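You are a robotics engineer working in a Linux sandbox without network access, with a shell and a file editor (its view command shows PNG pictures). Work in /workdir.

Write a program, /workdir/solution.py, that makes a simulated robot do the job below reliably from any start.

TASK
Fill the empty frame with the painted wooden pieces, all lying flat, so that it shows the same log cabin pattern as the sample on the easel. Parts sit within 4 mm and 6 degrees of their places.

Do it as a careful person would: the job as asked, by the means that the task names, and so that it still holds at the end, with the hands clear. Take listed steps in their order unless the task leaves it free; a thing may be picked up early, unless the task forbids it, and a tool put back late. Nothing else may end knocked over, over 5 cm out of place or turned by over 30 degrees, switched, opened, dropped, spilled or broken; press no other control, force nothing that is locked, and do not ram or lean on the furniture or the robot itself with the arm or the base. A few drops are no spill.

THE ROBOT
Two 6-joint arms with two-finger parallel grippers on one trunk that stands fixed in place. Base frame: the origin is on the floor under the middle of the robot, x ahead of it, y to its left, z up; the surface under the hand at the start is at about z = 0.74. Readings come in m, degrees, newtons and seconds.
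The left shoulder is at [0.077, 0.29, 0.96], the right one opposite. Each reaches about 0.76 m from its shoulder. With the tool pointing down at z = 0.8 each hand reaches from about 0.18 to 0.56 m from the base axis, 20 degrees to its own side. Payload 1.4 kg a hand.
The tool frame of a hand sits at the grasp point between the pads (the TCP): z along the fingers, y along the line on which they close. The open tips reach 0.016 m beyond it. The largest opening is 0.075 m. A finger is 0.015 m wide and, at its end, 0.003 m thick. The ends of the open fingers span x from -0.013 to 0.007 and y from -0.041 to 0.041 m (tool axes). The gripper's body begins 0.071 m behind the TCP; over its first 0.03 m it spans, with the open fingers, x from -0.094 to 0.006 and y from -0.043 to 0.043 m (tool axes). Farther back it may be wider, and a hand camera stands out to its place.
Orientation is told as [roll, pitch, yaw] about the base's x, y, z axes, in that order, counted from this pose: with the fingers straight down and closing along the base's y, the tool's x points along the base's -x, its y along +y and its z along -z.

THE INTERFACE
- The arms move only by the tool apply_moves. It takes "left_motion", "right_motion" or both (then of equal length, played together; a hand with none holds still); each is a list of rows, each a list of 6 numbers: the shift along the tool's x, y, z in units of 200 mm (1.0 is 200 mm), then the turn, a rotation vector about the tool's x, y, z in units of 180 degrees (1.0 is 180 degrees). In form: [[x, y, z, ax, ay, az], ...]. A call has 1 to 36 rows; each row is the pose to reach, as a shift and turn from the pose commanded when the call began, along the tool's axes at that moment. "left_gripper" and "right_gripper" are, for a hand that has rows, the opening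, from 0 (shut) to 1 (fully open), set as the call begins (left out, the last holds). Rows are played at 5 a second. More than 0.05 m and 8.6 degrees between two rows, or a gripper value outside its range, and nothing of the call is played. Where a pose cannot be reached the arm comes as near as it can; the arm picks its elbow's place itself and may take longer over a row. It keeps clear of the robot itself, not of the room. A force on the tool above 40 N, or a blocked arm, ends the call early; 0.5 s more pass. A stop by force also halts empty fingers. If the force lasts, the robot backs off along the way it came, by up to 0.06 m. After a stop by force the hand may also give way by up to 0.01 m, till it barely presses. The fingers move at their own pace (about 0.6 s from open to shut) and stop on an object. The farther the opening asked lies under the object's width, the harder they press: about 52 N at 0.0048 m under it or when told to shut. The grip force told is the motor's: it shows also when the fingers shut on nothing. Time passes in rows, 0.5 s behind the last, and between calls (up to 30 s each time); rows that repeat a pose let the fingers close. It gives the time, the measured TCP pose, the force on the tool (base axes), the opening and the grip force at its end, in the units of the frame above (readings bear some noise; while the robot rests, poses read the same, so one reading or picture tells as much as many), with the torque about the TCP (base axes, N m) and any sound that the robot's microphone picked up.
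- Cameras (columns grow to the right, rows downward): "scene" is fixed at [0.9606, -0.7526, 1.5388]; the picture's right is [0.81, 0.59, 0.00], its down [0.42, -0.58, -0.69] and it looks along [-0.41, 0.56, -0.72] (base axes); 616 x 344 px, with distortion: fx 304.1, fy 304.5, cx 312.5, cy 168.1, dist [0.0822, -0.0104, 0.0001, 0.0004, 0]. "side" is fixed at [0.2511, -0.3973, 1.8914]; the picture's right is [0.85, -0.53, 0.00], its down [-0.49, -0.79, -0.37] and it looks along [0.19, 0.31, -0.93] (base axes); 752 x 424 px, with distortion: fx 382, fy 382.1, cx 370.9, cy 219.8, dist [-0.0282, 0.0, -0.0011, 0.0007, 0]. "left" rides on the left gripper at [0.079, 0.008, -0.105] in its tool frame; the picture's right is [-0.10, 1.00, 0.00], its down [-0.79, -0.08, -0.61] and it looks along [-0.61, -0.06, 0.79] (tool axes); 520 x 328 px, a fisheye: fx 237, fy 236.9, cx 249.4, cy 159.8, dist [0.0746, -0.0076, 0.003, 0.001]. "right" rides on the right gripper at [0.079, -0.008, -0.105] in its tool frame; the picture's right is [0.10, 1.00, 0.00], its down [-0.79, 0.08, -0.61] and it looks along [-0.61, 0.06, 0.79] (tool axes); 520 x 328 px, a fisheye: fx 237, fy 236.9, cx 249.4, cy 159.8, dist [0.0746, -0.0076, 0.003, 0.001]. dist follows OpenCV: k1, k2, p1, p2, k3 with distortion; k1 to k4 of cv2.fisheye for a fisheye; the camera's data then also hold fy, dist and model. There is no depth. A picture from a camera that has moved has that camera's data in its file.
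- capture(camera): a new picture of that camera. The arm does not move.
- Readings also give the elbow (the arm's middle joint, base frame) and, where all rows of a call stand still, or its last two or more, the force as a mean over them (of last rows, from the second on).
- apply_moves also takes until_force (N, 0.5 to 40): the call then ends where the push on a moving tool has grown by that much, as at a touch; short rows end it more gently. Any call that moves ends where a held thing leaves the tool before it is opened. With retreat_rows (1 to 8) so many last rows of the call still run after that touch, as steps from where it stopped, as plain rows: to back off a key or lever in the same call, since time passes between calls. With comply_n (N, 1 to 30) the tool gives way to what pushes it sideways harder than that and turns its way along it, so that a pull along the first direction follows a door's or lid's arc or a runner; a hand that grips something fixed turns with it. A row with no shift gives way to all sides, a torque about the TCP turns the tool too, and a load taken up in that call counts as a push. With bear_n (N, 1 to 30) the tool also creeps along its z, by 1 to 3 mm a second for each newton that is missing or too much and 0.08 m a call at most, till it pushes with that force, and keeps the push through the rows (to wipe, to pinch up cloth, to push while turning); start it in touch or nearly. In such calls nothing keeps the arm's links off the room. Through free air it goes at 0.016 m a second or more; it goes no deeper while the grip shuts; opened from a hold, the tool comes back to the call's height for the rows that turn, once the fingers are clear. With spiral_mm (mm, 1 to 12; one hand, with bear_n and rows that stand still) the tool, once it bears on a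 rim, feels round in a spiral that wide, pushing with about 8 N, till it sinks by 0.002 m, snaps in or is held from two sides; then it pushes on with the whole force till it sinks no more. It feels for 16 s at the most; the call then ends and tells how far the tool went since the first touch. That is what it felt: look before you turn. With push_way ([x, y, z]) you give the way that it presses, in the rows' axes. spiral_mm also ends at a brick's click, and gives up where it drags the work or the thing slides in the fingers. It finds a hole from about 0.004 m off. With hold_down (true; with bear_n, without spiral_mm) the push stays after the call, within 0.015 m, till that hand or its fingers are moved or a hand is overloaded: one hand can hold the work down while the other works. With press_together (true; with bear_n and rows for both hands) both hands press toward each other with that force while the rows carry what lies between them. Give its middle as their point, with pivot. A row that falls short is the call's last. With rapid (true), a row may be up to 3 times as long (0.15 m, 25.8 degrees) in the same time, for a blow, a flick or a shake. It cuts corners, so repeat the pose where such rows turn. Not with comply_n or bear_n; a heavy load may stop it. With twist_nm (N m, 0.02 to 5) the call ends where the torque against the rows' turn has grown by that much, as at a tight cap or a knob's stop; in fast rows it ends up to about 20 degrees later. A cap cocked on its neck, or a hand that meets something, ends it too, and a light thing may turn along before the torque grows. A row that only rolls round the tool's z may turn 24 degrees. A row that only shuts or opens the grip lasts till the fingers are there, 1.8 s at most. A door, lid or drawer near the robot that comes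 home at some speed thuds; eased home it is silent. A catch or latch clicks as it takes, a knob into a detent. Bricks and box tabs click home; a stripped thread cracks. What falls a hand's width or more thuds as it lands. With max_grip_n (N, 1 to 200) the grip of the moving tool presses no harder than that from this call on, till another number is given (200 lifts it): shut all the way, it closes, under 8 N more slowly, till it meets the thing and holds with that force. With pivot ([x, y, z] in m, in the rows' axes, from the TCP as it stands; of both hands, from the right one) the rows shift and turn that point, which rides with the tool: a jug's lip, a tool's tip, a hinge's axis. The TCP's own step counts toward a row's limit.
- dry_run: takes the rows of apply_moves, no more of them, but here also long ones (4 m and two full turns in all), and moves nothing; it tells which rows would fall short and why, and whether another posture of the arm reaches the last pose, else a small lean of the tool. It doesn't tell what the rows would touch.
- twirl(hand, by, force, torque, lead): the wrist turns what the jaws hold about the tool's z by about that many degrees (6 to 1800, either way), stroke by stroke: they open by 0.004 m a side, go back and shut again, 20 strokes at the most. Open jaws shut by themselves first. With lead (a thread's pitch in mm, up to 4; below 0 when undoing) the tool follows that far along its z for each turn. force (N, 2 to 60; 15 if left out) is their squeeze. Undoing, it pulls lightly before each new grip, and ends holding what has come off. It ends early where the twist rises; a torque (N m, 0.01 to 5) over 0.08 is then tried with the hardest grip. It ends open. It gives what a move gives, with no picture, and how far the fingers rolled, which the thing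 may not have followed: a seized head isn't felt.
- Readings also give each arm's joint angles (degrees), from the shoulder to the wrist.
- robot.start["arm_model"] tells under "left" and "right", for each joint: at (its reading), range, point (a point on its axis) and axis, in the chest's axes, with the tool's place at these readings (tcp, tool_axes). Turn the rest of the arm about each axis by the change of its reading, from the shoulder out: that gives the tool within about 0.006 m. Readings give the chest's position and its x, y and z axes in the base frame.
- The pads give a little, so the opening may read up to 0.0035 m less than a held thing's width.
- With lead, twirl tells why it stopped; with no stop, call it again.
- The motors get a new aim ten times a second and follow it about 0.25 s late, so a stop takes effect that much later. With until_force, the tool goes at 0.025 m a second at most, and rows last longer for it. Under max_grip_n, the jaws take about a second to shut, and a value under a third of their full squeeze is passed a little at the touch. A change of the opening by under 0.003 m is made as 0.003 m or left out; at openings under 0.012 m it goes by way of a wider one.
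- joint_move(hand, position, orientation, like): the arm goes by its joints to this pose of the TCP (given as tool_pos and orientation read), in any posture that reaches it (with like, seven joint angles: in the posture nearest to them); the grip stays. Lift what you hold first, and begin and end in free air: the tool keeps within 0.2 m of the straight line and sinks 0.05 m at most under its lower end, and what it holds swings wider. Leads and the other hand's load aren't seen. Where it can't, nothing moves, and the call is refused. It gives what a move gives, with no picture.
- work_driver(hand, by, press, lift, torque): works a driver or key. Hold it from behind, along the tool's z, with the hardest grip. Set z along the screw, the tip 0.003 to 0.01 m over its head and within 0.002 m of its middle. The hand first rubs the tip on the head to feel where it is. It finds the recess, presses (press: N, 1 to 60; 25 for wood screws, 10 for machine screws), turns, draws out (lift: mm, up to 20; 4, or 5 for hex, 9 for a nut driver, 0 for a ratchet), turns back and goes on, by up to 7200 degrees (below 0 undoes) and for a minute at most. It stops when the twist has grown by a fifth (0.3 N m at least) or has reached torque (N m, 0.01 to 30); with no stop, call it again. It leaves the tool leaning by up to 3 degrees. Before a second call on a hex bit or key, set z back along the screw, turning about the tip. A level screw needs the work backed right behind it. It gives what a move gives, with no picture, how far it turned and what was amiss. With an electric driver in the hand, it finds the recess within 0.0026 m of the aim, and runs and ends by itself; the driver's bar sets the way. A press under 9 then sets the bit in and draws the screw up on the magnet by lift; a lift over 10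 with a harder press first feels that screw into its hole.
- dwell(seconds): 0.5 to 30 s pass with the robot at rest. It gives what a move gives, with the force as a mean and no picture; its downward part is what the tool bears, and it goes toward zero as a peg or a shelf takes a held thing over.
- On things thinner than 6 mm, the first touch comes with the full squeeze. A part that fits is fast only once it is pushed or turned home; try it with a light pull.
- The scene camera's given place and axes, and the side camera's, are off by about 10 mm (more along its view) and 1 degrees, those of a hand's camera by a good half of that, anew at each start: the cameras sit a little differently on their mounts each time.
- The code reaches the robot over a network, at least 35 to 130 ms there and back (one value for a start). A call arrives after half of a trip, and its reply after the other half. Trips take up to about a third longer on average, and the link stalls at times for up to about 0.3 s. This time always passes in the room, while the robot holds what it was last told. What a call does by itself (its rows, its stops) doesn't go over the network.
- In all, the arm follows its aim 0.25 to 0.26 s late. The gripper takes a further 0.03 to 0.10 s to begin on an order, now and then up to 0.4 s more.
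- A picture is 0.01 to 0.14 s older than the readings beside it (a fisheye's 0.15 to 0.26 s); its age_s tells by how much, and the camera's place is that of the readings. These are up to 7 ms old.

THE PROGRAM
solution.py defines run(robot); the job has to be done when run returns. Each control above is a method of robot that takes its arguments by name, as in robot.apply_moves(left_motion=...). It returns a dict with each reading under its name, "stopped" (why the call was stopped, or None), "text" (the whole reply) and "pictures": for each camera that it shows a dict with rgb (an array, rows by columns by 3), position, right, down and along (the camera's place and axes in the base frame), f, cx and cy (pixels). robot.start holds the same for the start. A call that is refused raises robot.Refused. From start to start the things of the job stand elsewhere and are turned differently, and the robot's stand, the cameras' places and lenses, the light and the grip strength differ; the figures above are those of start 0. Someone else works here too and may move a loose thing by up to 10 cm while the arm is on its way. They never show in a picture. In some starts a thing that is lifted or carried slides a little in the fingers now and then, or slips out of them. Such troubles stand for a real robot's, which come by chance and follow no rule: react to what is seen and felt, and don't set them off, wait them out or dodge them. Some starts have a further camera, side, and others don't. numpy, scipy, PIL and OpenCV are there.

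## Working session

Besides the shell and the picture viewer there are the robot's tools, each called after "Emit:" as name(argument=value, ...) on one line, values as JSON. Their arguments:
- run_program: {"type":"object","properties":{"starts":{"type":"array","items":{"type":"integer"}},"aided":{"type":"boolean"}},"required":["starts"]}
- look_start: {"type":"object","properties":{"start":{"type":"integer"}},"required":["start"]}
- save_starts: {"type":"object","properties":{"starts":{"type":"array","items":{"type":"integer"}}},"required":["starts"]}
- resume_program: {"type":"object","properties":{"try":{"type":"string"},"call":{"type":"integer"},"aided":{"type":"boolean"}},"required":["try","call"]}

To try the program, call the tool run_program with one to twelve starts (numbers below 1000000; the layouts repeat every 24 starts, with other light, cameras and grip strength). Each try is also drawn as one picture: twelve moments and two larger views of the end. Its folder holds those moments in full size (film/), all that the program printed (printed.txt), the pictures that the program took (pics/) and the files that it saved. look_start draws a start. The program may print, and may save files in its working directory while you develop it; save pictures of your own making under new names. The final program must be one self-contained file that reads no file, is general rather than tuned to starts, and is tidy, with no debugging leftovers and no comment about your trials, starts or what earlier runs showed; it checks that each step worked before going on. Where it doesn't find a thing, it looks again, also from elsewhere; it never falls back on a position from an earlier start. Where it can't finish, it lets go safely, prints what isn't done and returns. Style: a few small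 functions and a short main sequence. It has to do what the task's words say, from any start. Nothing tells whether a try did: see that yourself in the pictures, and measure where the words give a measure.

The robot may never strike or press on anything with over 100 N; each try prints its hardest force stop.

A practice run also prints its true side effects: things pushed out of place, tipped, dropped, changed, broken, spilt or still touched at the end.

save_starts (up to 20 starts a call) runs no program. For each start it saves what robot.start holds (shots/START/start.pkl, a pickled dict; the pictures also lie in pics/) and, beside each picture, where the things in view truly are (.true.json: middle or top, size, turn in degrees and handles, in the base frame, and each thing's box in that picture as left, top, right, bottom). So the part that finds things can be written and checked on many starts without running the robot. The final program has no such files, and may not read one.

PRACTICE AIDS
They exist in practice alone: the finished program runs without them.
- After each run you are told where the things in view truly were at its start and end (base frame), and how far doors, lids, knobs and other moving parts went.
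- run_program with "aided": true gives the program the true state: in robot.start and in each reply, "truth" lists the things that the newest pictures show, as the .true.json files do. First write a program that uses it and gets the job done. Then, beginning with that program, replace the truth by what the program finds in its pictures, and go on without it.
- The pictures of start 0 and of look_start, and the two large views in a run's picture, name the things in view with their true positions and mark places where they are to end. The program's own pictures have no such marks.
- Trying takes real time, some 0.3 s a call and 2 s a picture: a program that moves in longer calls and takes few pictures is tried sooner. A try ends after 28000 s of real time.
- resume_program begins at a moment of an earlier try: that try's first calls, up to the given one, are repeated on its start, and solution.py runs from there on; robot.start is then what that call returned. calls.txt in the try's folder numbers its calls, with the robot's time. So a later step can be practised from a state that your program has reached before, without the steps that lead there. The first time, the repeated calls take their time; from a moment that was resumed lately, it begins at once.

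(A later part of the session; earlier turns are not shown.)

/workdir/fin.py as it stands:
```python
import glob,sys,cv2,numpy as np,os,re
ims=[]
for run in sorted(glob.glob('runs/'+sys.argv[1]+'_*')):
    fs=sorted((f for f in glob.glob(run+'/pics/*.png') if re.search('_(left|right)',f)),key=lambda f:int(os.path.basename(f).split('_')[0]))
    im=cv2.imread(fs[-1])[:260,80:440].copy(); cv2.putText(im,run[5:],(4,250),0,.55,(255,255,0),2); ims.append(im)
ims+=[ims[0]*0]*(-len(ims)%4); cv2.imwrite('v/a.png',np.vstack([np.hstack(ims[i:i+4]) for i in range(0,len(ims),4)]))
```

```bash
cd /workdir && export OMP_NUM_THREADS=1 OPENBLAS_NUM_THREADS=1 && N=1 ./ev.sh 034 | cut -c1-1500; python fin.py 034
```

```text
034_start114 l67 whi36: shover60x-48? Pr(-50,-14,20) R Pr(0,0,0) S. | l105 gre54: Pl(-30,0,24) S? R Pr(0,0,0) S. | audit [] {end t 988.6 cpu 102}
034_start115 l8 cre144: Pl(-50,-8,74) R Pr(20,0,-4) S40[38,40;3,3] nr24x+45.>[0,1;2,2] | l26 pur144: Pr(20,0,-13)!28 find@28 Pr(20,0,-22) S. | l152 tea162: Pr(-20,0,67) S[-0,-1;-2,-1 z-1,8 r2]>. | audit [] {end t 968.6 cpu 102}
034_start118 l8 cre144: Pl(0,0,0) R Pr(30,0,-51) R Pr(30,0,-42) S. | l107 yel90: Pr(10,0,-29) S.>[3,3;-0,0] nr0x+11. | l155 tea162: Pr(0,0,-27) S[-1,0;2,2 z5,0 r-7]>. | audit [] {end t 963.9 cpu 110}
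034_start119 audit [] {end t 1022.4 cpu 115}
034_start120 audit [] {end t 990.1 cpu 107}
034_start121 l0 tea180: Pl(0,-22,-28) R Pr(-10,0,29) S? S? R Pr(-10,0,47) S[-6,-6;-3,-5 z6,8 r-3]>[-6,-6;-2,-5 z5,7 r2] nr24y-12[-5,-5;3,4 z5,10 r-29]>[-5,-5;2,5 z2,11 r61] nr64y+20? Pr(10,0,-47) S[2,2;14,13 z5,1 r-1] nr13y+22. | l44 cre144: Pl(0,0,9) R Pr(0,0,0) S100[100,98;4,4] nr12x+45[60,60;3,3] nr24x+45[21,23;2,2] nr24x+30. | l76 pin108: Pr(0,0,-9)!78 find@78 Pr(0,0,9) S80[80,80;4,4] nr12x+45[41,40;3,3] nr24x+45.>[1,2;2,2] | l101 yel72: Pr(10,0,-29) S60[59,59;5,5] nr12x+45[19,19;3,3] nr12x+27[-1,-1;2,2] | l116 gre72: Pr(20,0,-22) S.>[-1,-1;1,2] nr12y+9. | l128 whi36: Pr(0,0,9) S40[39,38;3,3] nr12x+45[-1,-1;3,3]>[-1,-1;2,2] | l218 tea162: Pr(20,0,14)!220 Pr(0,-12,-25) S[0,0;-1,-1 z5,10 r-0]>[1,-1;-2,-1 z1,18 r-0] Pr(0,0,54) S. | audit [] {end t 1343.6 cpu 156}
034_start122 l8 cre144: Pl(-20,0,4) R Pl(-20,0,4) R Pl(-20,0,4) R Pl(-20,0,4) R shovel0x+25? Pl(-20,0,4) R Pl(-20,0,4) R Pl(-20,0,4) R Pl(-20,0,4) R shovel0x+25? Pl(-20,0,4) R Pl(-20,0,4) R Pl(-20,0,4) R Pl(-20,0,4) R shovel0x+25? Pl(-20,0,4) R Pl(-20,0,4) R Pl(-20,0,4) R Pl(-20,0,4) R shovel0x+25? FAIL | audit ['cream144', 'purple144', 'pink108', 'blue108', 'yellow72', 'green72', 'white36', 'red36', 'white54', 'green54', 'yellow90', 'blue90', 'pink126', 'purple126', 'cream162', 'teal162'] | l106 cre144: Pl(-20,0,4) R Pl(-20,0,4) R Pl(-20,0,4) R Pl(-20,0,4) R shovel0x+25? Pl(-20,0,4) R Pl(-20,0,4) R Pl(-20,0,4) R Pl(-20,0,4) R shovel0x+25? Pl(-20,0,4) R Pl(-20,0,4) R Pl(-20,0,4) R Pl(-20,0,4) R shovel0x+25? Pl(-20,0,4) R Pl(-20,0,4) R Pl(-20,0,4) R Pl(-20,0,4) R shovel0x+25? FAIL | audit ['cream144', 'purple144', 'pink108', 'blue108', 'yellow72', 'green72', 'white36', 'red36', 'white54', 'green54', 'yellow90', 'blue90', 'pink126',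 'purple126', 'cream162', 'teal162'] | l202 cre144: Pl(-20,0,4) R Pl(-20,0,4) R Pl(-20,0,4) R Pl(-20,0,4) R shovel0x+25? Pl(-20,0,4) R Pl(-20,0,4) R Pl(-20,0,4) R Pl(-20,0,4) R shovel0x+25? Pl(-20,0,4) R Pl(-20,0,4) R Pl(-20,0,4) R Pl(-20,0,4) R shovel0x+25? Pl(-20,0,4) R Pl(-20,0,4) R Pl(-20,0,4) R Pl(-20,0,4) R shovel0x+25? FAIL | audit ['cream144', 'purple144', 'pink108', 'blue108', 'yellow72', 'green72', 'white36', 'red36', 'white54', 'green54', 'yellow90', 'blue90', 'pink126', 'purple126', 'cream162', 'teal162'] {end t 1280.4 cpu 148}
034_start123 l77 whi54: Pr(20,0,-4) S.>[3,3;-1,1] nr0x+10. | audit [] {end t 871.5 cpu 105}
034_start127 l0 tea180: Pl(-10,0,20) S[1,1;-0,-1 z4,0 r2]>. | l11 cre144: Pl(-20,0,40) S90[89,89;3,3] nl24x+45[56,50;6,6] nl34x+45[14,16;6,6] nl34x+24[-0,-0;6,6]>[-0,-0;7,7] nr44y+16. | l45 pin108: Pr(-20,0,49) S60[61,61;2,2] nl24x+45[25,21;2,2] nl34x+31[-1,-0;4,4]>[-0,1;3,3] | l139 blu90: shovel60y+56? shovel60x-35? Pl(40,-17,-46)!148 Pl(40,-17,-46) R shovel0y-21? Pl(10,0,-20) S. | l177 cre162: Pr(20,0,-22) S[4,4;-0,1]>[5,5;-0,1] nr24x+12.>[4,4;-0,1] nr24x+12.>[3,3;-0,2] nr24x+11.>[3,3;-0,2] | audit [] {end t 1258.1 cpu 139}
034_start135 l61 gre72: shover60x-25? shover60x-24? shover60x-35? shover60x-55? shover60y-60? Pr(50,0,-19) R Pr(0,0,0) S. | l128 gre54: shover44x-48? Pr(30,0,-24) R Pr(0,0,0) S. | audit [] {end t 1003.5 cpu 111}
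034_start140 l9 cre144: Pr(20,0,-49) S130[132,131;4,4 z5,3 r1] nr25x+45[95,97;1,1 z4,1 r-1] nr24x+45[58,61;-0,0 z4,1 r-1] nr34x+45[21,20;-1,-1] nr34x+29. | l37 pin108: Pr(-10,0,20) S100[101,101;2,2] nr24x+45[62,65;3,3] nr24x+45[30,21;2,3] nr24x+35[-0,-0;2,2]>[-1,1;2,2] | l62 yel72: Pl(0,0,0) R Pr(-10,0,29) S80[79,79;4,4] nr24x+45[41,42;4,4] nr34x+45[2,6;2,2]>[2,6;1,1] nr34x+13. | l98 whi36: Pr(40,0,-19) R Pr(-10,0,11) S70[68,69;4,4] nr24x+45[31,32;4,4] nr24x+39[-0,-0;3,3]>[-1,-1;4,4] nr24y+12. | l164 blu90: Pl(0,0,0) R>[0,0;-2,-0] Pr(10,0,-11) S. | l191 cre162: Pr(-20,0,22) S[5,5;0,1]>[5,5;1,1] nr24x+13[-0,-0;0,2]>[3,3;0,2] nr24x+11. | audit [] {end t 1302.4 cpu 152}
034_start141 l15 cre144: Pl(0,0,0) R Pr(0,0,-9)!23 Pr(0,0,-27) S. | l30 pur144: Pr(0,0,0) R Pr(0,0,0)!37 Pr(0,0,0) S. | l99 whi54: Pl(-10,0,20)!101 Pl(-20,0,4) S. | l109 gre54: Pl(-10,0,11) S.>[1,1;-2,-2]f0.4 | l128 blu90: Pl(-20,0,40)!129 Pl(-30,0,15) S. | l145 pur126: Pl(0,0,0)!146 Pl(0,0,-0) S. | l156 cre162: Pr(0,0,-9) S[4,4;0,0]>[4,4;0,1] nl34x+12[4,4;18,19] nr0y+26[4,4;0,0] nl34x+13[4,4;1,1] nl34x+13[4,4;18,18] nr0y+28[4,4;1,1]>[4,4;1,0]>[4,4;1,1]>[4,4;0,0]>[4,4;1,1]>[4,4;1,0]>[4,4;1,1]>[4,4;0,0]>[4,4;1,1]>[4,4;0,0]>[4,4;1,0]>[4,4;0,0]>[4,4;1,0]>[4,4;0,0]>[4,4;1,0]>[4,4;0,0]>[5,5;1,1]>[4,4;0,0]>[4,4;1,0] FAIL | audit ['cream162', 'teal162'] | l214 cre162:>[4,4;0,1] nl34x+12[5,5;19,19] nr0y+27[4,4;0,0] nl34x+13[5,5;0,1]>[5,5;1,1] nl34x+14[4,4;19,19] nr0y+28[4,4;0,1]>[4,4;1,0] nl34x+14[5,5;19,18] nr0y+29[4,4;1,1]>[4,4;1,0] nl34x+12[5,5;19,19] nr0y+27[4,4;0,0] nl34x+13[5,5;1,0]>[5,5;1,1] nl34x+14[4,4;20,18] nr0y+28[4,4;0,1]>[4,4;1,0] nl34x+14[4,4;19,18] nr0y+29[4,4;4,3]>[5,5;1,1]>[4,4;1,0] nl34x+12[5,5;19,19] nr0y+27[4,4;1,1] nl34x+13[5,5;20,19] nr0y+28[4,4; | audit ['purple126', 'cream162', 'teal162'] |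 l271 pur126: nr12y+45.>[5,5;-0,1] nl24x+12[5,5;-0,1] nl34x+13[5,5;18,18] nr0y+27[5,5;2,3]>[4,4;1,1]>[5,5;0,1] nl34x+14[5,5;18,19] nr0y+29[4,4;3,4]>[4,4;0,0] Pr(0,0,-45)!289>[5,5;0,0] find@290 nl0x+9. | l299 cre162:>[5,5;-0,0] nl34x+12[5,5;18,19] nr0y+26[5,5;-0,0]>[5,5;-0,1]>[4,4;-0,0]>[5,5;-0,1]>[4,4;-0,0]>[5,5;-0,1]>[4,4;-0,0]>[5,5;-0,1]>[4,4;-0,0]>[5,5;-0,1]>[4,4;-0,0]>[
```

View /workdir/v/a.png

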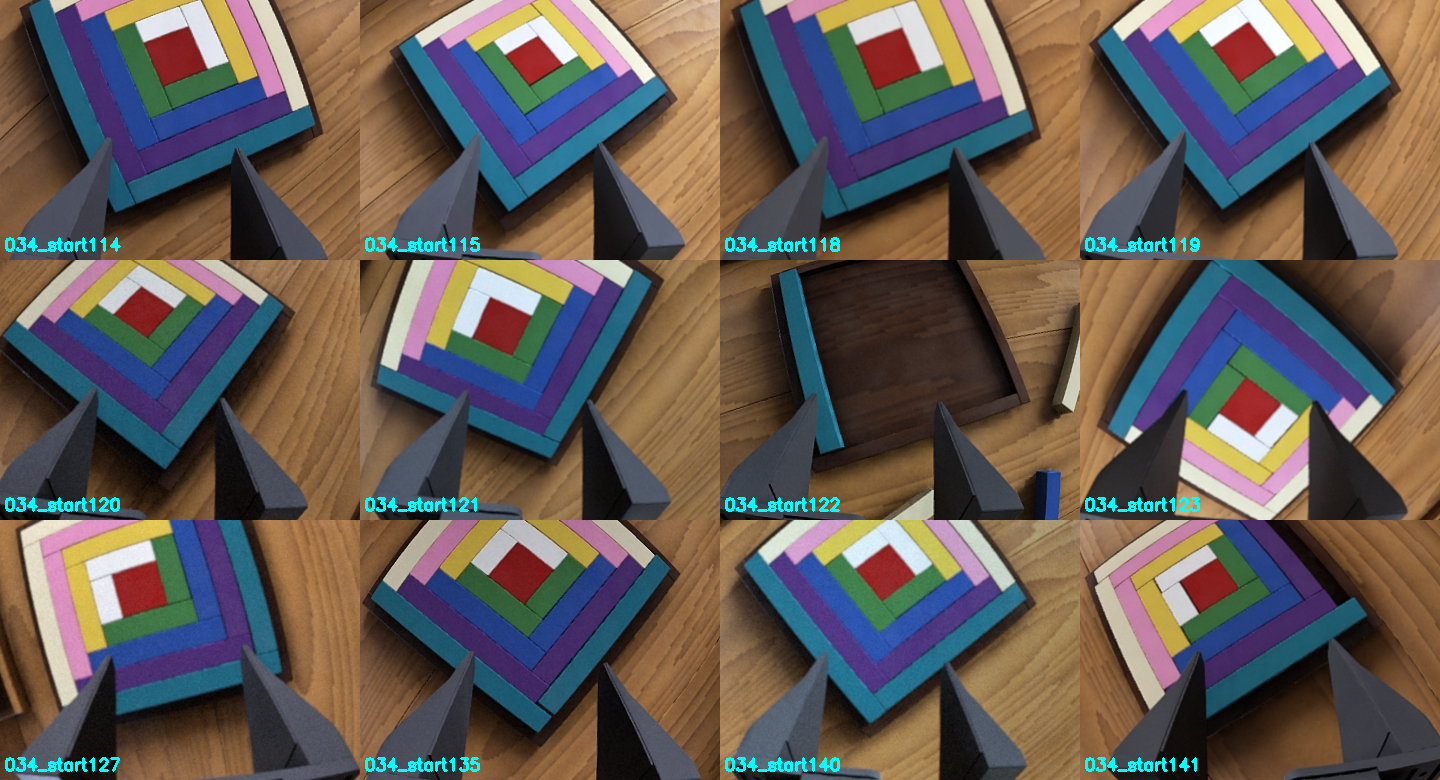

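```bash
cd /workdir && ls && cat lg.sh && ./lg.sh 034_start122 8 25
```

```text
D.pkl
a2.py
a3.py
a4.py
all_truth.txt
blind.py
build.sh
cal0.py
cal1.py
cal2.py
cal3.py
cal4.py
cal_005_start0_right.pkl
cal_005_start24_right.pkl
cal_005_start48_right.pkl
cal_006_start0_left.pkl
cal_006_start0_right.pkl
cal_006_start24_left.pkl
cal_006_start24_right.pkl
dev_tail.py
dv.py
e1.py
e2.py
easel.py
easels.pkl
ed.py
ev.sh
fin.py
fr1.py
fr2.py
g1.py
g2.py
id.pkl
kin.py
layouts.pkl
len0.pkl
len1.pkl
lg.sh
lib_truth.py
m.py
m1.txt
m2.txt
mk.sh
mock.py
off.py
pics
plot.py
q1.py
q2.py
r1.txt
r2.txt
reach.py
rp.py
runs
rv.py
seats.pkl
shots
solution.py
src
src_bak_ctx5
src_bak_ctx6
src_bak_ctx7
src_bak_r030
src_bak_r032
src_bak_r033
src_bak_r034
src_old1
st.py
start0
surv.py
t1.py
t10.py
t11.py
t12.py
t13.py
t14.py
t15.py
t16.py
t17.py
t2.py
t26.py
t27.py
t28.py
t29.py
t3.py
t30.py
t4.py
t5.py
t6.py
t7.py
t8.py
t9.py
teal.py
tri.py
tri2.py
v
vis0.py
x1.py
x2.py
x3.py
x4.py
x5.py
zoom.py
#!/bin/bash
awk -F'[l\\]]' -v a=$2 -v b=$3 '{ if ($2>=a && $2<=b) print }' /workdir/runs/$1/log.txt | grep -v odd | sed 's/ piece of //; s/  */ /g' | cut -c1-${4:-170}
[c72 l8] look l 0.22s frame 1 0.72 [524.4 41.9] 2.1
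[c72 l8] -> inspect True gaps [ 0.2 -0.6 -1.9 0.2 -0.4 0.4] roll -1.4 fit 0.92
[c72 l8] -> examine None gaps [ 0.7 -0.6 -0. 0.7 -0.7 -0. ] roll -0.0 fit 0.92
[c72 l8] -> lay True gaps [ 0.7 -0.6 -0. 0.7 -0.7 -0. ] roll -0.0 fit 0.92
[c72 l8] lay cream144 mm
[c72 l8] inspect cream144 mm
[c74 l9] look l 0.27s frame 0 0.00 [524.3 41.9] 2.1
[c74 l9] -> inspect True
[c74 l9] inspect cream144 mm
[c76 l10] look l 0.39s frame 0 0.00 [524.4 41.9] 2.1
[c76 l10] -> inspect True
[c76 l10] pick left cream144 mm tilt -20 roll 0 along 4
[c78 l11] look l 0.19s frame 0 0.00 [524.4 41.9] 2.1
[c79 l11] glide [ -2.2 -1.3 -41.5] miss [ 0.8 -1.4 1.4] [ 0.1 -0.1 -0.2] dq [-0.25, -0.22, 0.01, 0.09, -0.05, -0.01] 
[c80 l12] look l 0.20s frame 0 0.00 [524.4 41.9] 2.1
[c81 l12] glide [ -0.5 1.8 -19.2] miss [-1.5 0.2 -1.5] [-0.3 0.4 0. ] dq [0.14, 0.33, -0.18, 0.35, -0.0, 0.1] 
[c82 l12] shut [0.0168, 0.075]
[c83 l12] glide [ 0. 0. 50.] miss [ 0.9 -1. -1.1] [ 0. -0. -0.1] dq [-0.19, 0.17, -0.03, -0.18, 0.0, -0.1] 
[c84 l13] look l 0.19s frame 0 0.00 [524.4 41.9] 2.1 held 0 0.78 [ 0.8 0. -14.8] [ -0. -20.2 -0. ]
[c84 l13] -> pick True
[c84 l13] rest left cream144 mm
[c86 l14] look l 0.22s frame 1 0.90 [524.3 41.8] 2.0 held 0 0.67 [ 0.8 0. -14.8] [ -0. -20.2 -0. ]
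[c87 l14] glide [ 0.2 0.8 -55.1] miss [-1.5 0.4 -1.6] [ 0.1 -0.1 -0. ] dq [-0.15, -0.07, 0.6, -0.53, -0.11, -0.17] 
[c89 l14] glide [ 0. 0. 18.] miss [ 0.6 0.5 -1.7] [-0.1 -0. 0.1] dq [0.14, 0.14, 0.11, -0.35, 0.03, 0.05] 
[c90 l14] glide [ 0. 0. 30.] miss [ 0.8 -0.4 -0.3] [-0. -0.1 -0. ] dq [0.0, 0.09, -0.14, -0.08, -0.06, 0.02] 
[c91 l15] look l 0.27s frame 1 0.88 [524.2 41.9] 2.1
[c91 l15] -> rest None
[c91 l15] pick left cream144 mm tilt -20 roll 0 along 4
[c93 l16] look l 0.28s frame 1 0.73 [524.2 41.9] 2.1
[c94 l16] glide [ 1.9 -2.6 -32.1] miss [-0.5 0.3 -0.6] [ 0.2 0.2 -0. ] dq [-0.02, 0.18, -0.07, 0.14, -0.01, -0.01] 
[c95 l17] look l 0.22s frame 1 0.84 [524.1 41.9] 2.1
[c96 l17] glide [ 0.2 -1.6 -17.7] miss [-0.4 0.1 0. ] [ 0.3 0.3 -0.1] dq [-0.07, 0.3, -0.38, 0.47, -0.08, 0.0] 
[c97 l17] shut [0.0167, 0.075]
[c98 l17] glide [ 0. 0. 50.] miss [ 1.8 -1.1 -0.8] [-0.2 -0.1 0.1] dq [0.09, 0.35, -0.53, 0.0, 0.08, 0.01] 
[c99 l18] look l 0.23s frame 1 0.82 [524.1 41.9] 2.1 held 0 0.63 [ 2. 0. -17.2] [ -0. -20.2 -0. ]
[c99 l18] -> pick True
[c99 l18] rest left cream144 mm
[c101 l19] look l 0.24s frame 1 0.75 [524.2 41.9] 2.1 held 0 0.61 [ 2. 0. -17.2] [ -0. -20.2 -0. ]
[c102 l19] glide [ -0.6 0.6 -47.7] miss [ 0.2 -0.5 -0.1] [-0. 0.2 0.1] dq [0.03, 0.23, -0.38, 0.29, 0.15, 0.01] 
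[c104 l19] glide [ 0. 0. 18.] miss [ 1.4 -1.2 -0.4] [-0. -0.1 -0. ] dq [-0.03, 0.3, -0.53, 0.11, -0.05, -0.02] 
[c105 l19] glide [ 0. 0. 30.] miss [ 1.8 0. -0.9] [-0.1 -0. 0.2] dq [0.22, 0.31, -0.42, 0.01, 0.03, 0.03] 
[c106 l20] look l 0.16s frame 1 0.81 [524. 41.9] 2.1
[c106 l20] -> rest None
[c106 l20] pick left cream144 mm tilt -20 roll 0 along 4
[c108 l21] look l 0.21s frame 1 0.91 [524. 41.9] 2.1
[c109 l21] glide [ -0.4 -0.1 -32.5] miss [-0.9 -0.1 0.4] [-0.1 0.3 0.2] dq [0.01, -0.01, -0.03, 0.21, 0.24, -0.08] 
[c110 l22] look l 0.21s frame 1 0.83 [524. 41.9] 2.1
[c111 l22] glide [ 1.1 -0.5 -18.8] miss [-0.5 -0.5 -1.9] [-0. -0.1 -0.2] dq [-0.14, 0.12, 0.23, -0.42, -0.02, 0.02] 
[c112 l22] shut [0.0167, 0.075]
[c113 l22] glide [ 0. 0. 50.] miss [ 0.5 0.1 -1.5] [-0. -0.1 0.1] dq [0.05, 0.1, 0.15, -0.37, -0.04, -0.03] 
[c114 l23] look l 0.36s frame 1 0.85 [524.1 41.9] 2.1 held 0 0.56 [ 1. -0. -15.7] [ -0. -19.9 -0. ]
[c114 l23] -> pick True
[c114 l23] rest left cream144 mm
[c116 l24] look l 0.21s frame 1 0.73 [524.1 41.9] 2.1 held 0 0.55 [ 1. -0. -15.7] [ -0. -19.9 -0. ]
[c117 l24] glide [ 0.1 -0.8 -46.6] miss [-0.2 -0.2 0.3] [-0.1 -0.1 0. ] dq [-0.02, -0.14, 0.14, -0.1, 0.06, -0.05] 
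[c119 l24] glide [ 0. 0. 18.] miss [ 1.8 -0.7 -0.8] [-0.1 -0.2 0.1] dq [0.09, 0.25, -0.4, -0.08, -0.01, 0.01] 
[c120 l24] glide [ 0. 0. 30.] miss [ 1.2 0. -0.6] [-0.3 -0.4 0.1] dq [0.13, -0.17, 0.25, -0.52, -0.02, -0.01] 
[c121 l25] look l 0.15s frame 1 0.91 [524.1 42. ] 2.1
[c121 l25] -> rest None
[c121 l25] pick left cream144 mm tilt -20 roll 0 along 4
```

```bash
cd /workdir && wc -l src/* && cat src/h_act.py
```

```text
  126 src/a_base.py
  106 src/b_things.py
  121 src/c_view.py
  150 src/d_arm.py
  321 src/e_world.py
  221 src/f_survey.py
  246 src/g_plan.py
  417 src/h_act.py
 1708 total
# ---------------------------------------------------------------- looking and moving about

def held_by(world, arm):
    return next((piece for piece in world.pieces if piece.parent is arm), None)


def snapshot(world, arm, pause=0.3):
    """A picture that is taken once the arm has stopped swaying."""
    for _ in range(3):
        time.sleep(pause + 2 * arm.stretch(arm.q))
        view = View(world.robot.capture(camera=arm.side)["pictures"][arm.side], arm)
        sway, arm.q = norm(forward(view.q)[1] - forward(arm.q)[1]), view.q
        if sway < 2 * MM:
            break
    return view


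def look(world, arm, piece=None):
    """Take in a picture, another if the frame is missed or jumps; a piece that does not show where it should is sought in all of it."""
    held, frame = held_by(world, arm), world.frame
    if held:
        world.stir(held, 0.3 * HELD)
    state, cov, q_seen = world.state.copy(), world.cov, arm.q_seen
    for pause in (0.3, 3):
        world.state[:], world.cov, arm.q_seen = state, cov.copy(), q_seen
        view = snapshot(world, arm, pause)
        world.absorb(view, piece or held)
        if (frame.seen or frame.shown < 25) and norm((world.state - state)[frame.index[:2]]) < 5 * MM:
            break
    if piece and piece.seen:
        world.check_length(view, piece)
    elif piece:
        if piece.shown > 4:
            world.lose(piece)
        if not piece.known:
            discover(world, view, piece)
    return view


def swing(world, arm, goal):
    """Go through free air to these joint angles, by a detour if something is in the way; an empty hand opens."""
    options, held = [], held_by(world, arm)
    opening = arm.opening if held else min(spread(world, arm.tool(q)) for q in (arm.q, goal))
    for rise, pull in ((0, 0), (0.04, 0.03), (0.08, 0.1), (0.14, 0.18)):
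        stops = [arm.q, goal]
        for q in (arm.q, goal) if rise else ():
            R, p = arm.tool(q)
            outward = (p - arm.base) * [1, 1, 0]
            stops.insert(-1, arm.joints(R, p + rise * Z - min(pull, norm(outward) - 0.25) * outward / norm(outward)))
        path = np.concatenate([np.linspace(first, second, 14) for first, second in zip(stops, stops[1:])])
        gaps = room(world, arm.tool(path), opening, held=held)
        options.append((min(gaps.min() - min(gaps[0], gaps[-1], 0.02), -3 * MM), -rise, stops))
    return arm.play([*max(options, key=lambda option: option[:2])[2][1:], goal], None if held else opening)


def park(world, arm):
    if not arm.parked:
        swing(world, arm, arm.station(*PARKED))
    arm.parked = True


def travel(world, arm, goal):
    """Bring one arm to these joint angles, with the other standing aside; tells whether it got there."""
    park(world, world.arms[arm is world.arms[0]])
    if arm.parked:
        arm.jump(arm.station(*PARKED))
    arm.parked = False
    return swing(world, arm, goal)


def hover(world, arm, pose):
    """Go above a pose, high enough for the camera to look down on what lies there."""
    height = max(0.055, TABLE + 0.13 - chain(pose, arm.given_mount)[1][2])
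    return travel(world, arm, arm.joints(*shifted(pose, height * Z)))


def come_clear(world, arm):
    arm.rise(0.03, spread(world, shifted(arm.tool(), 0.03 * Z)))


def inspect(world, spot, distance, piece=None):
    """Look at a spot from a new side; gives the picture, if there was a way to."""
    plan = plan_view(world, spot, distance)
    if plan and travel(world, plan[0], plan[0].joints(*plan[1])):
        return look(world, plan[0], piece)
    return None


def find(world, piece):
    """Seek a lost piece where it was last, then all over the table."""
    last = np.r_[world.pose(piece if piece.play is not None else world.frame)[1][:2], TABLE]
    spots = grid(np.arange(0.15, 0.8, 0.2), np.arange(-0.8, 0.9, 0.2), [TABLE])
    spots = sorted(spots[table_margin(world, spots) > 0], key=lambda spot: norm(spot - last))
    for spot, distance in [(last, 0.2), (last, 0.28), (last, 0.24)] + [(spot, 0.28) for spot in spots]:
        if not piece.known:
            inspect(world, spot, distance, piece)
    return piece.known


def identify(world, piece):
    """Look at a piece from new sides until it is clear that it is not its twin, which is one strip's width longer or shorter."""
    for distance in (0.22, 0.28, 0.2, 0.26, 0.23):
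        if piece.known and piece.proof < 0.45 and world.twin_of(piece):
            inspect(world, world.pose(piece)[1], distance, piece)


def find_frame_again(world):
    """Seek the frame round its last place until a picture bears it out."""
    views = []
    for distance in (0.24, 0.32, 0.3, 0.34, 0.28, 0.32):
        view = inspect(world, world.pose(world.frame)[1], distance)
        if view and world.frame.seen and world.frame.fit > 0.68:
            return True
        if view:
            view.labels = world.labels_without(view, [])
            views.append(view)
        if len(views) > 1:
            find_frame(world, paint_map(views, TABLE + FRAME_HEIGHT), world.state[world.frame.index[5]])
    return False


def survey(robot):
    """Look over the table with both hands, from other sides again if the sample or the frame is not found."""
    for aside in (0, 12, -12):
        world, views = World(robot), []
        for arm in world.arms:
            arm.jump(arm.station(*PARKED))
        for arm in world.arms:
            for bearing, *station in STATIONS:
                arm.jump(arm.station(bearing + aside, *station))
                views.append(snapshot(world, arm))
            arm.jump(arm.station(*PARKED))
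        if make_map(world, views):
            return world
    return None


# ---------------------------------------------------------------- handling the pieces

def holds(arm, piece):
    return abs(arm.opening - 2 * piece.half[1]) < 8 * MM


def carrying(world, arm, piece):
    """Whether the piece is still in the fingers; if not, the hand comes clear and it counts as lost."""
    if piece.parent is arm and holds(arm, piece):
        return True
    world.lose(piece)
    come_clear(world, arm)
    return False


def approach(world, arm, piece, pose, opening):
    """Come down to a pose that is given in the piece's axes; tells whether the piece stayed and the hand got there."""
    planned = world.pose(piece)
    arrived = hover(world, arm, chain(planned, pose))
    for height in (0.018, 0.0):
        if arrived:
            world.stir(piece, 0.4 * piece.play)
            look(world, arm, piece)
            if norm(carried(world.pose(piece), SIGNS * piece.half) - carried(planned, SIGNS * piece.half)).max() > 0.012:
                arm.rise(0.005 if height else 0.04)
                return False
            goal = shifted(chain(world.pose(piece), pose), height * Z)
            arrived = piece.known and (arm.glide(goal, opening, free=True) if height else arm.reach(goal, opening))
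    if not arrived:
        arm.fail(chain(planned, pose))
        arm.rise(0.04)
    return arrived


def pick(world, piece, arm, grip, opening):
    """Pinch the piece and lift it; tells whether it is in the hand."""
    if not approach(world, arm, piece, grip, opening):
        return False
    arm.grip(0.0)
    if holds(arm, piece):
        R, p = chain(invert(world.origin(arm)), world.pose(piece))
        roll, pitch, yaw = angles_of(R)
        lean = [0, pitch] if abs(wrap(yaw, np.pi)) < 1 else [roll, 0]
        squared = euler(np.r_[lean, yaw - wrap(yaw, np.pi / 2)]), p * [1, 0, 1]
        world.put(piece, chain(world.origin(arm), squared), HELD, arm)
        if arm.rise(0.05):
            look(world, arm)
    else:
        arm.fail(arm.tool())
    return carrying(world, arm, piece)


def grip_on(world, piece):
    """The tool's pose in the axes of the piece that it holds."""
    return chain(invert(world.local(piece)), (DOWN, np.zeros(3)))


def review(world, arm, piece, expected, parent):
    """Come clear of a piece that was just moved, and see where it has got to."""
    world.put(piece, expected, LOOSE, parent)
    come_clear(world, arm)
    look(world, arm, piece)
    if not piece.seen:
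        inspect(world, expected[1], 0.2, piece)
    if piece.parent is None:
        world.flatten(piece)


def let_go(world, arm, piece, landing, parent=None):
    arm.grip(2 * piece.half[1] + 9 * MM)
    arm.rise(0.018)
    review(world, arm, piece, landing, parent)


def rest(world, arm, piece, spot):
    """Put the piece down on the table for another grasp."""
    hover(world, arm, chain(spot, grip_on(world, piece)))
    if carrying(world, arm, piece):
        look(world, arm)
        pose = chain(spot, grip_on(world, piece))
        arm.glide(shifted(pose, max(2 * MM, TABLE + 2 * MM - pose[1][2] - lowest(pose[0], 0.03)) * Z))
        let_go(world, arm, piece, spot)


def jostle(world):
    world.stir(world.frame, 0.5 * LYING * [1, 1, 0, 0, 0, 0.5])
    for piece in world.seated():
        world.stir(piece, 0.2 * LYING)


def sliding_height(world, piece, spot):
    """The least lift over a spot in the frame at which the fingers, and the piece short of the spot, clear what is there."""
    lifts, sinking = np.arange(2.5, 15.6, 0.5) * MM, 1.5 * MM
    tools = chain(world.pose(world.frame), shifted(spot, (lifts[:, None] - sinking) * Z), grip_on(world, piece))
    fingers = [finger_points(2 * piece.half[1] + extra) for extra in (0, 9 * MM)]
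    clear = world.clearance(carried(tools, np.concatenate(fingers)), boxes=world.boxes([piece])) > 1 * MM
    walled_in = (spot[1][:2] - slot_half(piece)).min() < 0.01 - FRAME_IN
    return max(lifts[clear].min(initial=lifts[-1]), 11 * MM * walled_in)


def seat(world, arm, piece, flip, short):
    """Lower the piece beside its neighbours, slide it against them and let it drop the last bit."""
    turn, place = slot_pose(piece)
    turn, place, first = turn @ flip, place - short * X, not world.seated()

    def tool_for(gaps, lift, pitch=5 * DEG * first):
        return chain(world.pose(world.frame), (rot(1, pitch) @ turn, place - np.r_[gaps, -lift]), grip_on(world, piece))

    # The first piece dips its far end to feel the walls; one that nothing would stop stays a little short.
    slide = 9 * MM if first else sliding_height(world, piece, (turn, place))
    over_far_wall = place[0] + slot_half(piece)[0] > FRAME_IN - STRIP / 2 and slide > 5 * MM and not first
    apart = np.array([0 if short else 5, 5]) * MM
    against = np.array([0 if short else 4 if over_far_wall else -2.5, 2 if short > 0.03 else -2.5]) * MM
    arrived = hover(world, arm, tool_for(apart, 0.0))
    for lift, move in ((0.024, arm.glide), (slide, arm.reach)):
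        if arrived and carrying(world, arm, piece):
            look(world, arm)
            arrived = world.frame.seen and move(tool_for(apart, lift))
    if piece.parent is arm and carrying(world, arm, piece):
        if not arrived:
            if world.frame.seen:
                arm.fail(tool_for(apart, slide))
            arm.rise(0.04)
            return
        arm.glide(tool_for(against, slide), speed=0.015)
        if first:
            arm.glide(tool_for(against, 3 * MM, 0.0), speed=0.015)
        elif piece in world.in_order[-2:]:
            # The last two drop in beside the wall only if all that lies before them is packed tight.
            arm.glide(tool_for(against - 4 * MM * np.eye(2)[1 - piece.slot[1]], slide), speed=0.015)
        jostle(world)
        let_go(world, arm, piece, chain(world.pose(world.frame), (turn, place - np.r_[np.maximum(against, 0), 0])), world.frame)


def fetch(world, piece, plan):
    """Take the piece to its place, or to a spot from where that can be done."""
    arm, start = plan[0], world.pose(piece)
    if not pick(world, piece, *plan):
        return
    for _ in range(2):
        grip = grip_on(world, piece)
        cost, flip, short = (column[0] for column in placings(world, arm, piece, pick_of(grip, None)))
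        depth = STRIP / 2 - grip[1][2] - lowest(grip[0], STRIP)
        sound = 4 * MM < depth < 11.8 * MM and abs(grip[0][2, 1]) < 0.1 and -grip[0][2, 2] > np.cos(34 * DEG)
        if not (piece.seen and sound and cost + grip_cost(piece, grip) < laying_costs(world, piece).min() + 2.6):
            break
        seat(world, arm, piece, flip, short)
        if piece.parent is not arm:
            return
        if not world.frame.seen:
            find_frame_again(world)
    rest(world, arm, piece, plan_rest(world, arm, piece, grip_on(world, piece)) or start)


def push(world, piece, plan):
    """Push a piece with the shut fingers; the stroke is shorter if the piece turns out to be farther on."""
    arm, start, stroke, outcome = plan
    way, gaps = stroke / norm(stroke), gaps_of(world, piece)[0]
    if approach(world, arm, piece, start, 0.0):
        gained = (gaps - gaps_of(world, piece)[0]).mean(0) @ (way @ world.pose(world.frame)[0])
        before, gained = world.pose(piece), min(gained, norm(outcome[1])) * way
        expected = shifted(chain(before, outcome), -gained)
        arm.glide(shifted(chain(before, start), stroke - gained), speed=0.025)
        arm.glide(shifted(arm.tool(), 0.02 * Z - 8 * MM * way))
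        if piece.parent:
            jostle(world)
        review(world, arm, piece, expected, piece.parent)
        if norm(world.pose(piece)[1] - before[1]) < 0.25 * norm(expected[1] - before[1]):
            arm.fail(chain(before, start))


# ---------------------------------------------------------------- the job

def pushable(world, piece):
    """Whether a piece lies in the frame so that pushes can bring it home."""
    gaps, R = gaps_of(world, piece)
    return (piece.known and gaps[:, :2].min() > -6 * MM and gaps[:, 1].max() < 0.025 and gaps[:, 2].min() > -0.013
            and R[piece.slot[1], 0] > np.cos(25 * DEG) and abs(slot_pose(piece)[1][0] - gaps[:, 0].mean()) < FRAME_IN)


def examine(world, piece):
    """Look at a piece in the frame from other sides until it is clear whether it lies flat."""
    for round_ in range(3):
        inspect(world, world.pose(piece)[1], 0.19, piece)
        if piece.parent is None or round_ != 1 and world.flatten(piece):
            return
        if round_ == 0:
            world.state[piece.index[2:5]] = FLOOR + STRIP / 2, 0, 0
            world.put(piece, world.pose(piece), LOOSE, world.frame)


def in_place(world, piece, tolerance):
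    gaps = gaps_of(world, piece)[0][:, :2]
    return piece.parent is world.frame and piece.play is LYING and -3 * MM < gaps.min() and gaps.max() < tolerance


def settle(world, piece):
    """Push a piece that is in the frame until it is seen to lie flat in its place; tells whether it does."""
    while pushable(world, piece):
        if piece.parent is None:
            world.put(piece, world.pose(piece), LOOSE, world.frame)
        if gaps_of(world, piece)[0].max() < 0.012:
            examine(world, piece)
        else:
            world.flatten(piece)
        if piece.seen and in_place(world, piece, min(2.2 + 0.3 * piece.nudges, 3.6) * MM):
            return True
        piece.nudges += 1
        if piece.nudges % 8 == 0 or piece.nudges > 24:
            break
        if piece.parent and pushable(world, piece):
            plan = plan_nudge(world, piece, (2 + 0.5 * (piece.nudges % 8)) * MM)
            if not plan:
                break
            push(world, piece, plan)
    return False


def tidy(world, but):
    """Push back the pieces that have shifted in the frame; from the outside in, which packs those out of reach too."""
    for piece in world.in_order[::-1]:
        if piece is not but and piece.parent is world.frame and not in_place(world, piece, 4.5 * MM):
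            settle(world, piece)


def lay(world, piece):
    """Work on one piece until it is seen to lie flat in its place; tells whether it does."""
    for arm in world.arms:
        arm.failures.clear()
    for attempt in range(20):
        tidy(world, piece)
        if not find(world, piece):
            return False
        if settle(world, piece):
            return True
        identify(world, piece)
        if not piece.known:
            continue
        if plan := attempt % 5 < 4 and plan_pick(world, piece):
            fetch(world, piece, plan)
        elif abs(gaps_of(world, piece)[0]).max() < 0.02:
            world.put(piece, chain(world.pose(world.frame), slot_pose(piece)), LOOSE, world.frame)
        elif plan := plan_shove(world, piece):
            push(world, piece, plan)
        else:
            inspect(world, world.pose(piece)[1], 0.22, piece)
            if not piece.seen:
                world.lose(piece)
    return False


def audit(world):
    """Look over the filled frame afresh; gives the pieces that are not seen lying flat in their places."""
    sightings = dict.fromkeys(world.pieces, 0)
    for piece in world.seated():
        world.put(piece, world.pose(piece), 0.7 * LOOSE, world.frame)
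        piece.nudges = 0
    for corner in np.array([[1, 1, 0], [-1, -1, 0], [1, -1, 0], [-1, 1, 0]]):
        if inspect(world, carried(world.pose(world.frame), 0.025 * corner), 0.2):
            sightings = {piece: count + piece.seen for piece, count in sightings.items()}
    return [piece for piece in world.in_order
            if not (sightings[piece] and world.flatten(piece) and in_place(world, piece, 4 * MM))]


def run(robot):
    world = survey(robot)
    if world is None:
        print("Not done: the sample or the frame was not found.")
        return
    to_do = world.in_order
    for piece in to_do:
        find(world, piece)
    for _ in range(3):
        if to_do:
            all(lay(world, piece) for piece in to_do)
            to_do = audit(world)
    for arm in world.arms:
        park(world, arm)
    for piece in to_do:
        print("Not done: the", piece, "is not in its place.")
```

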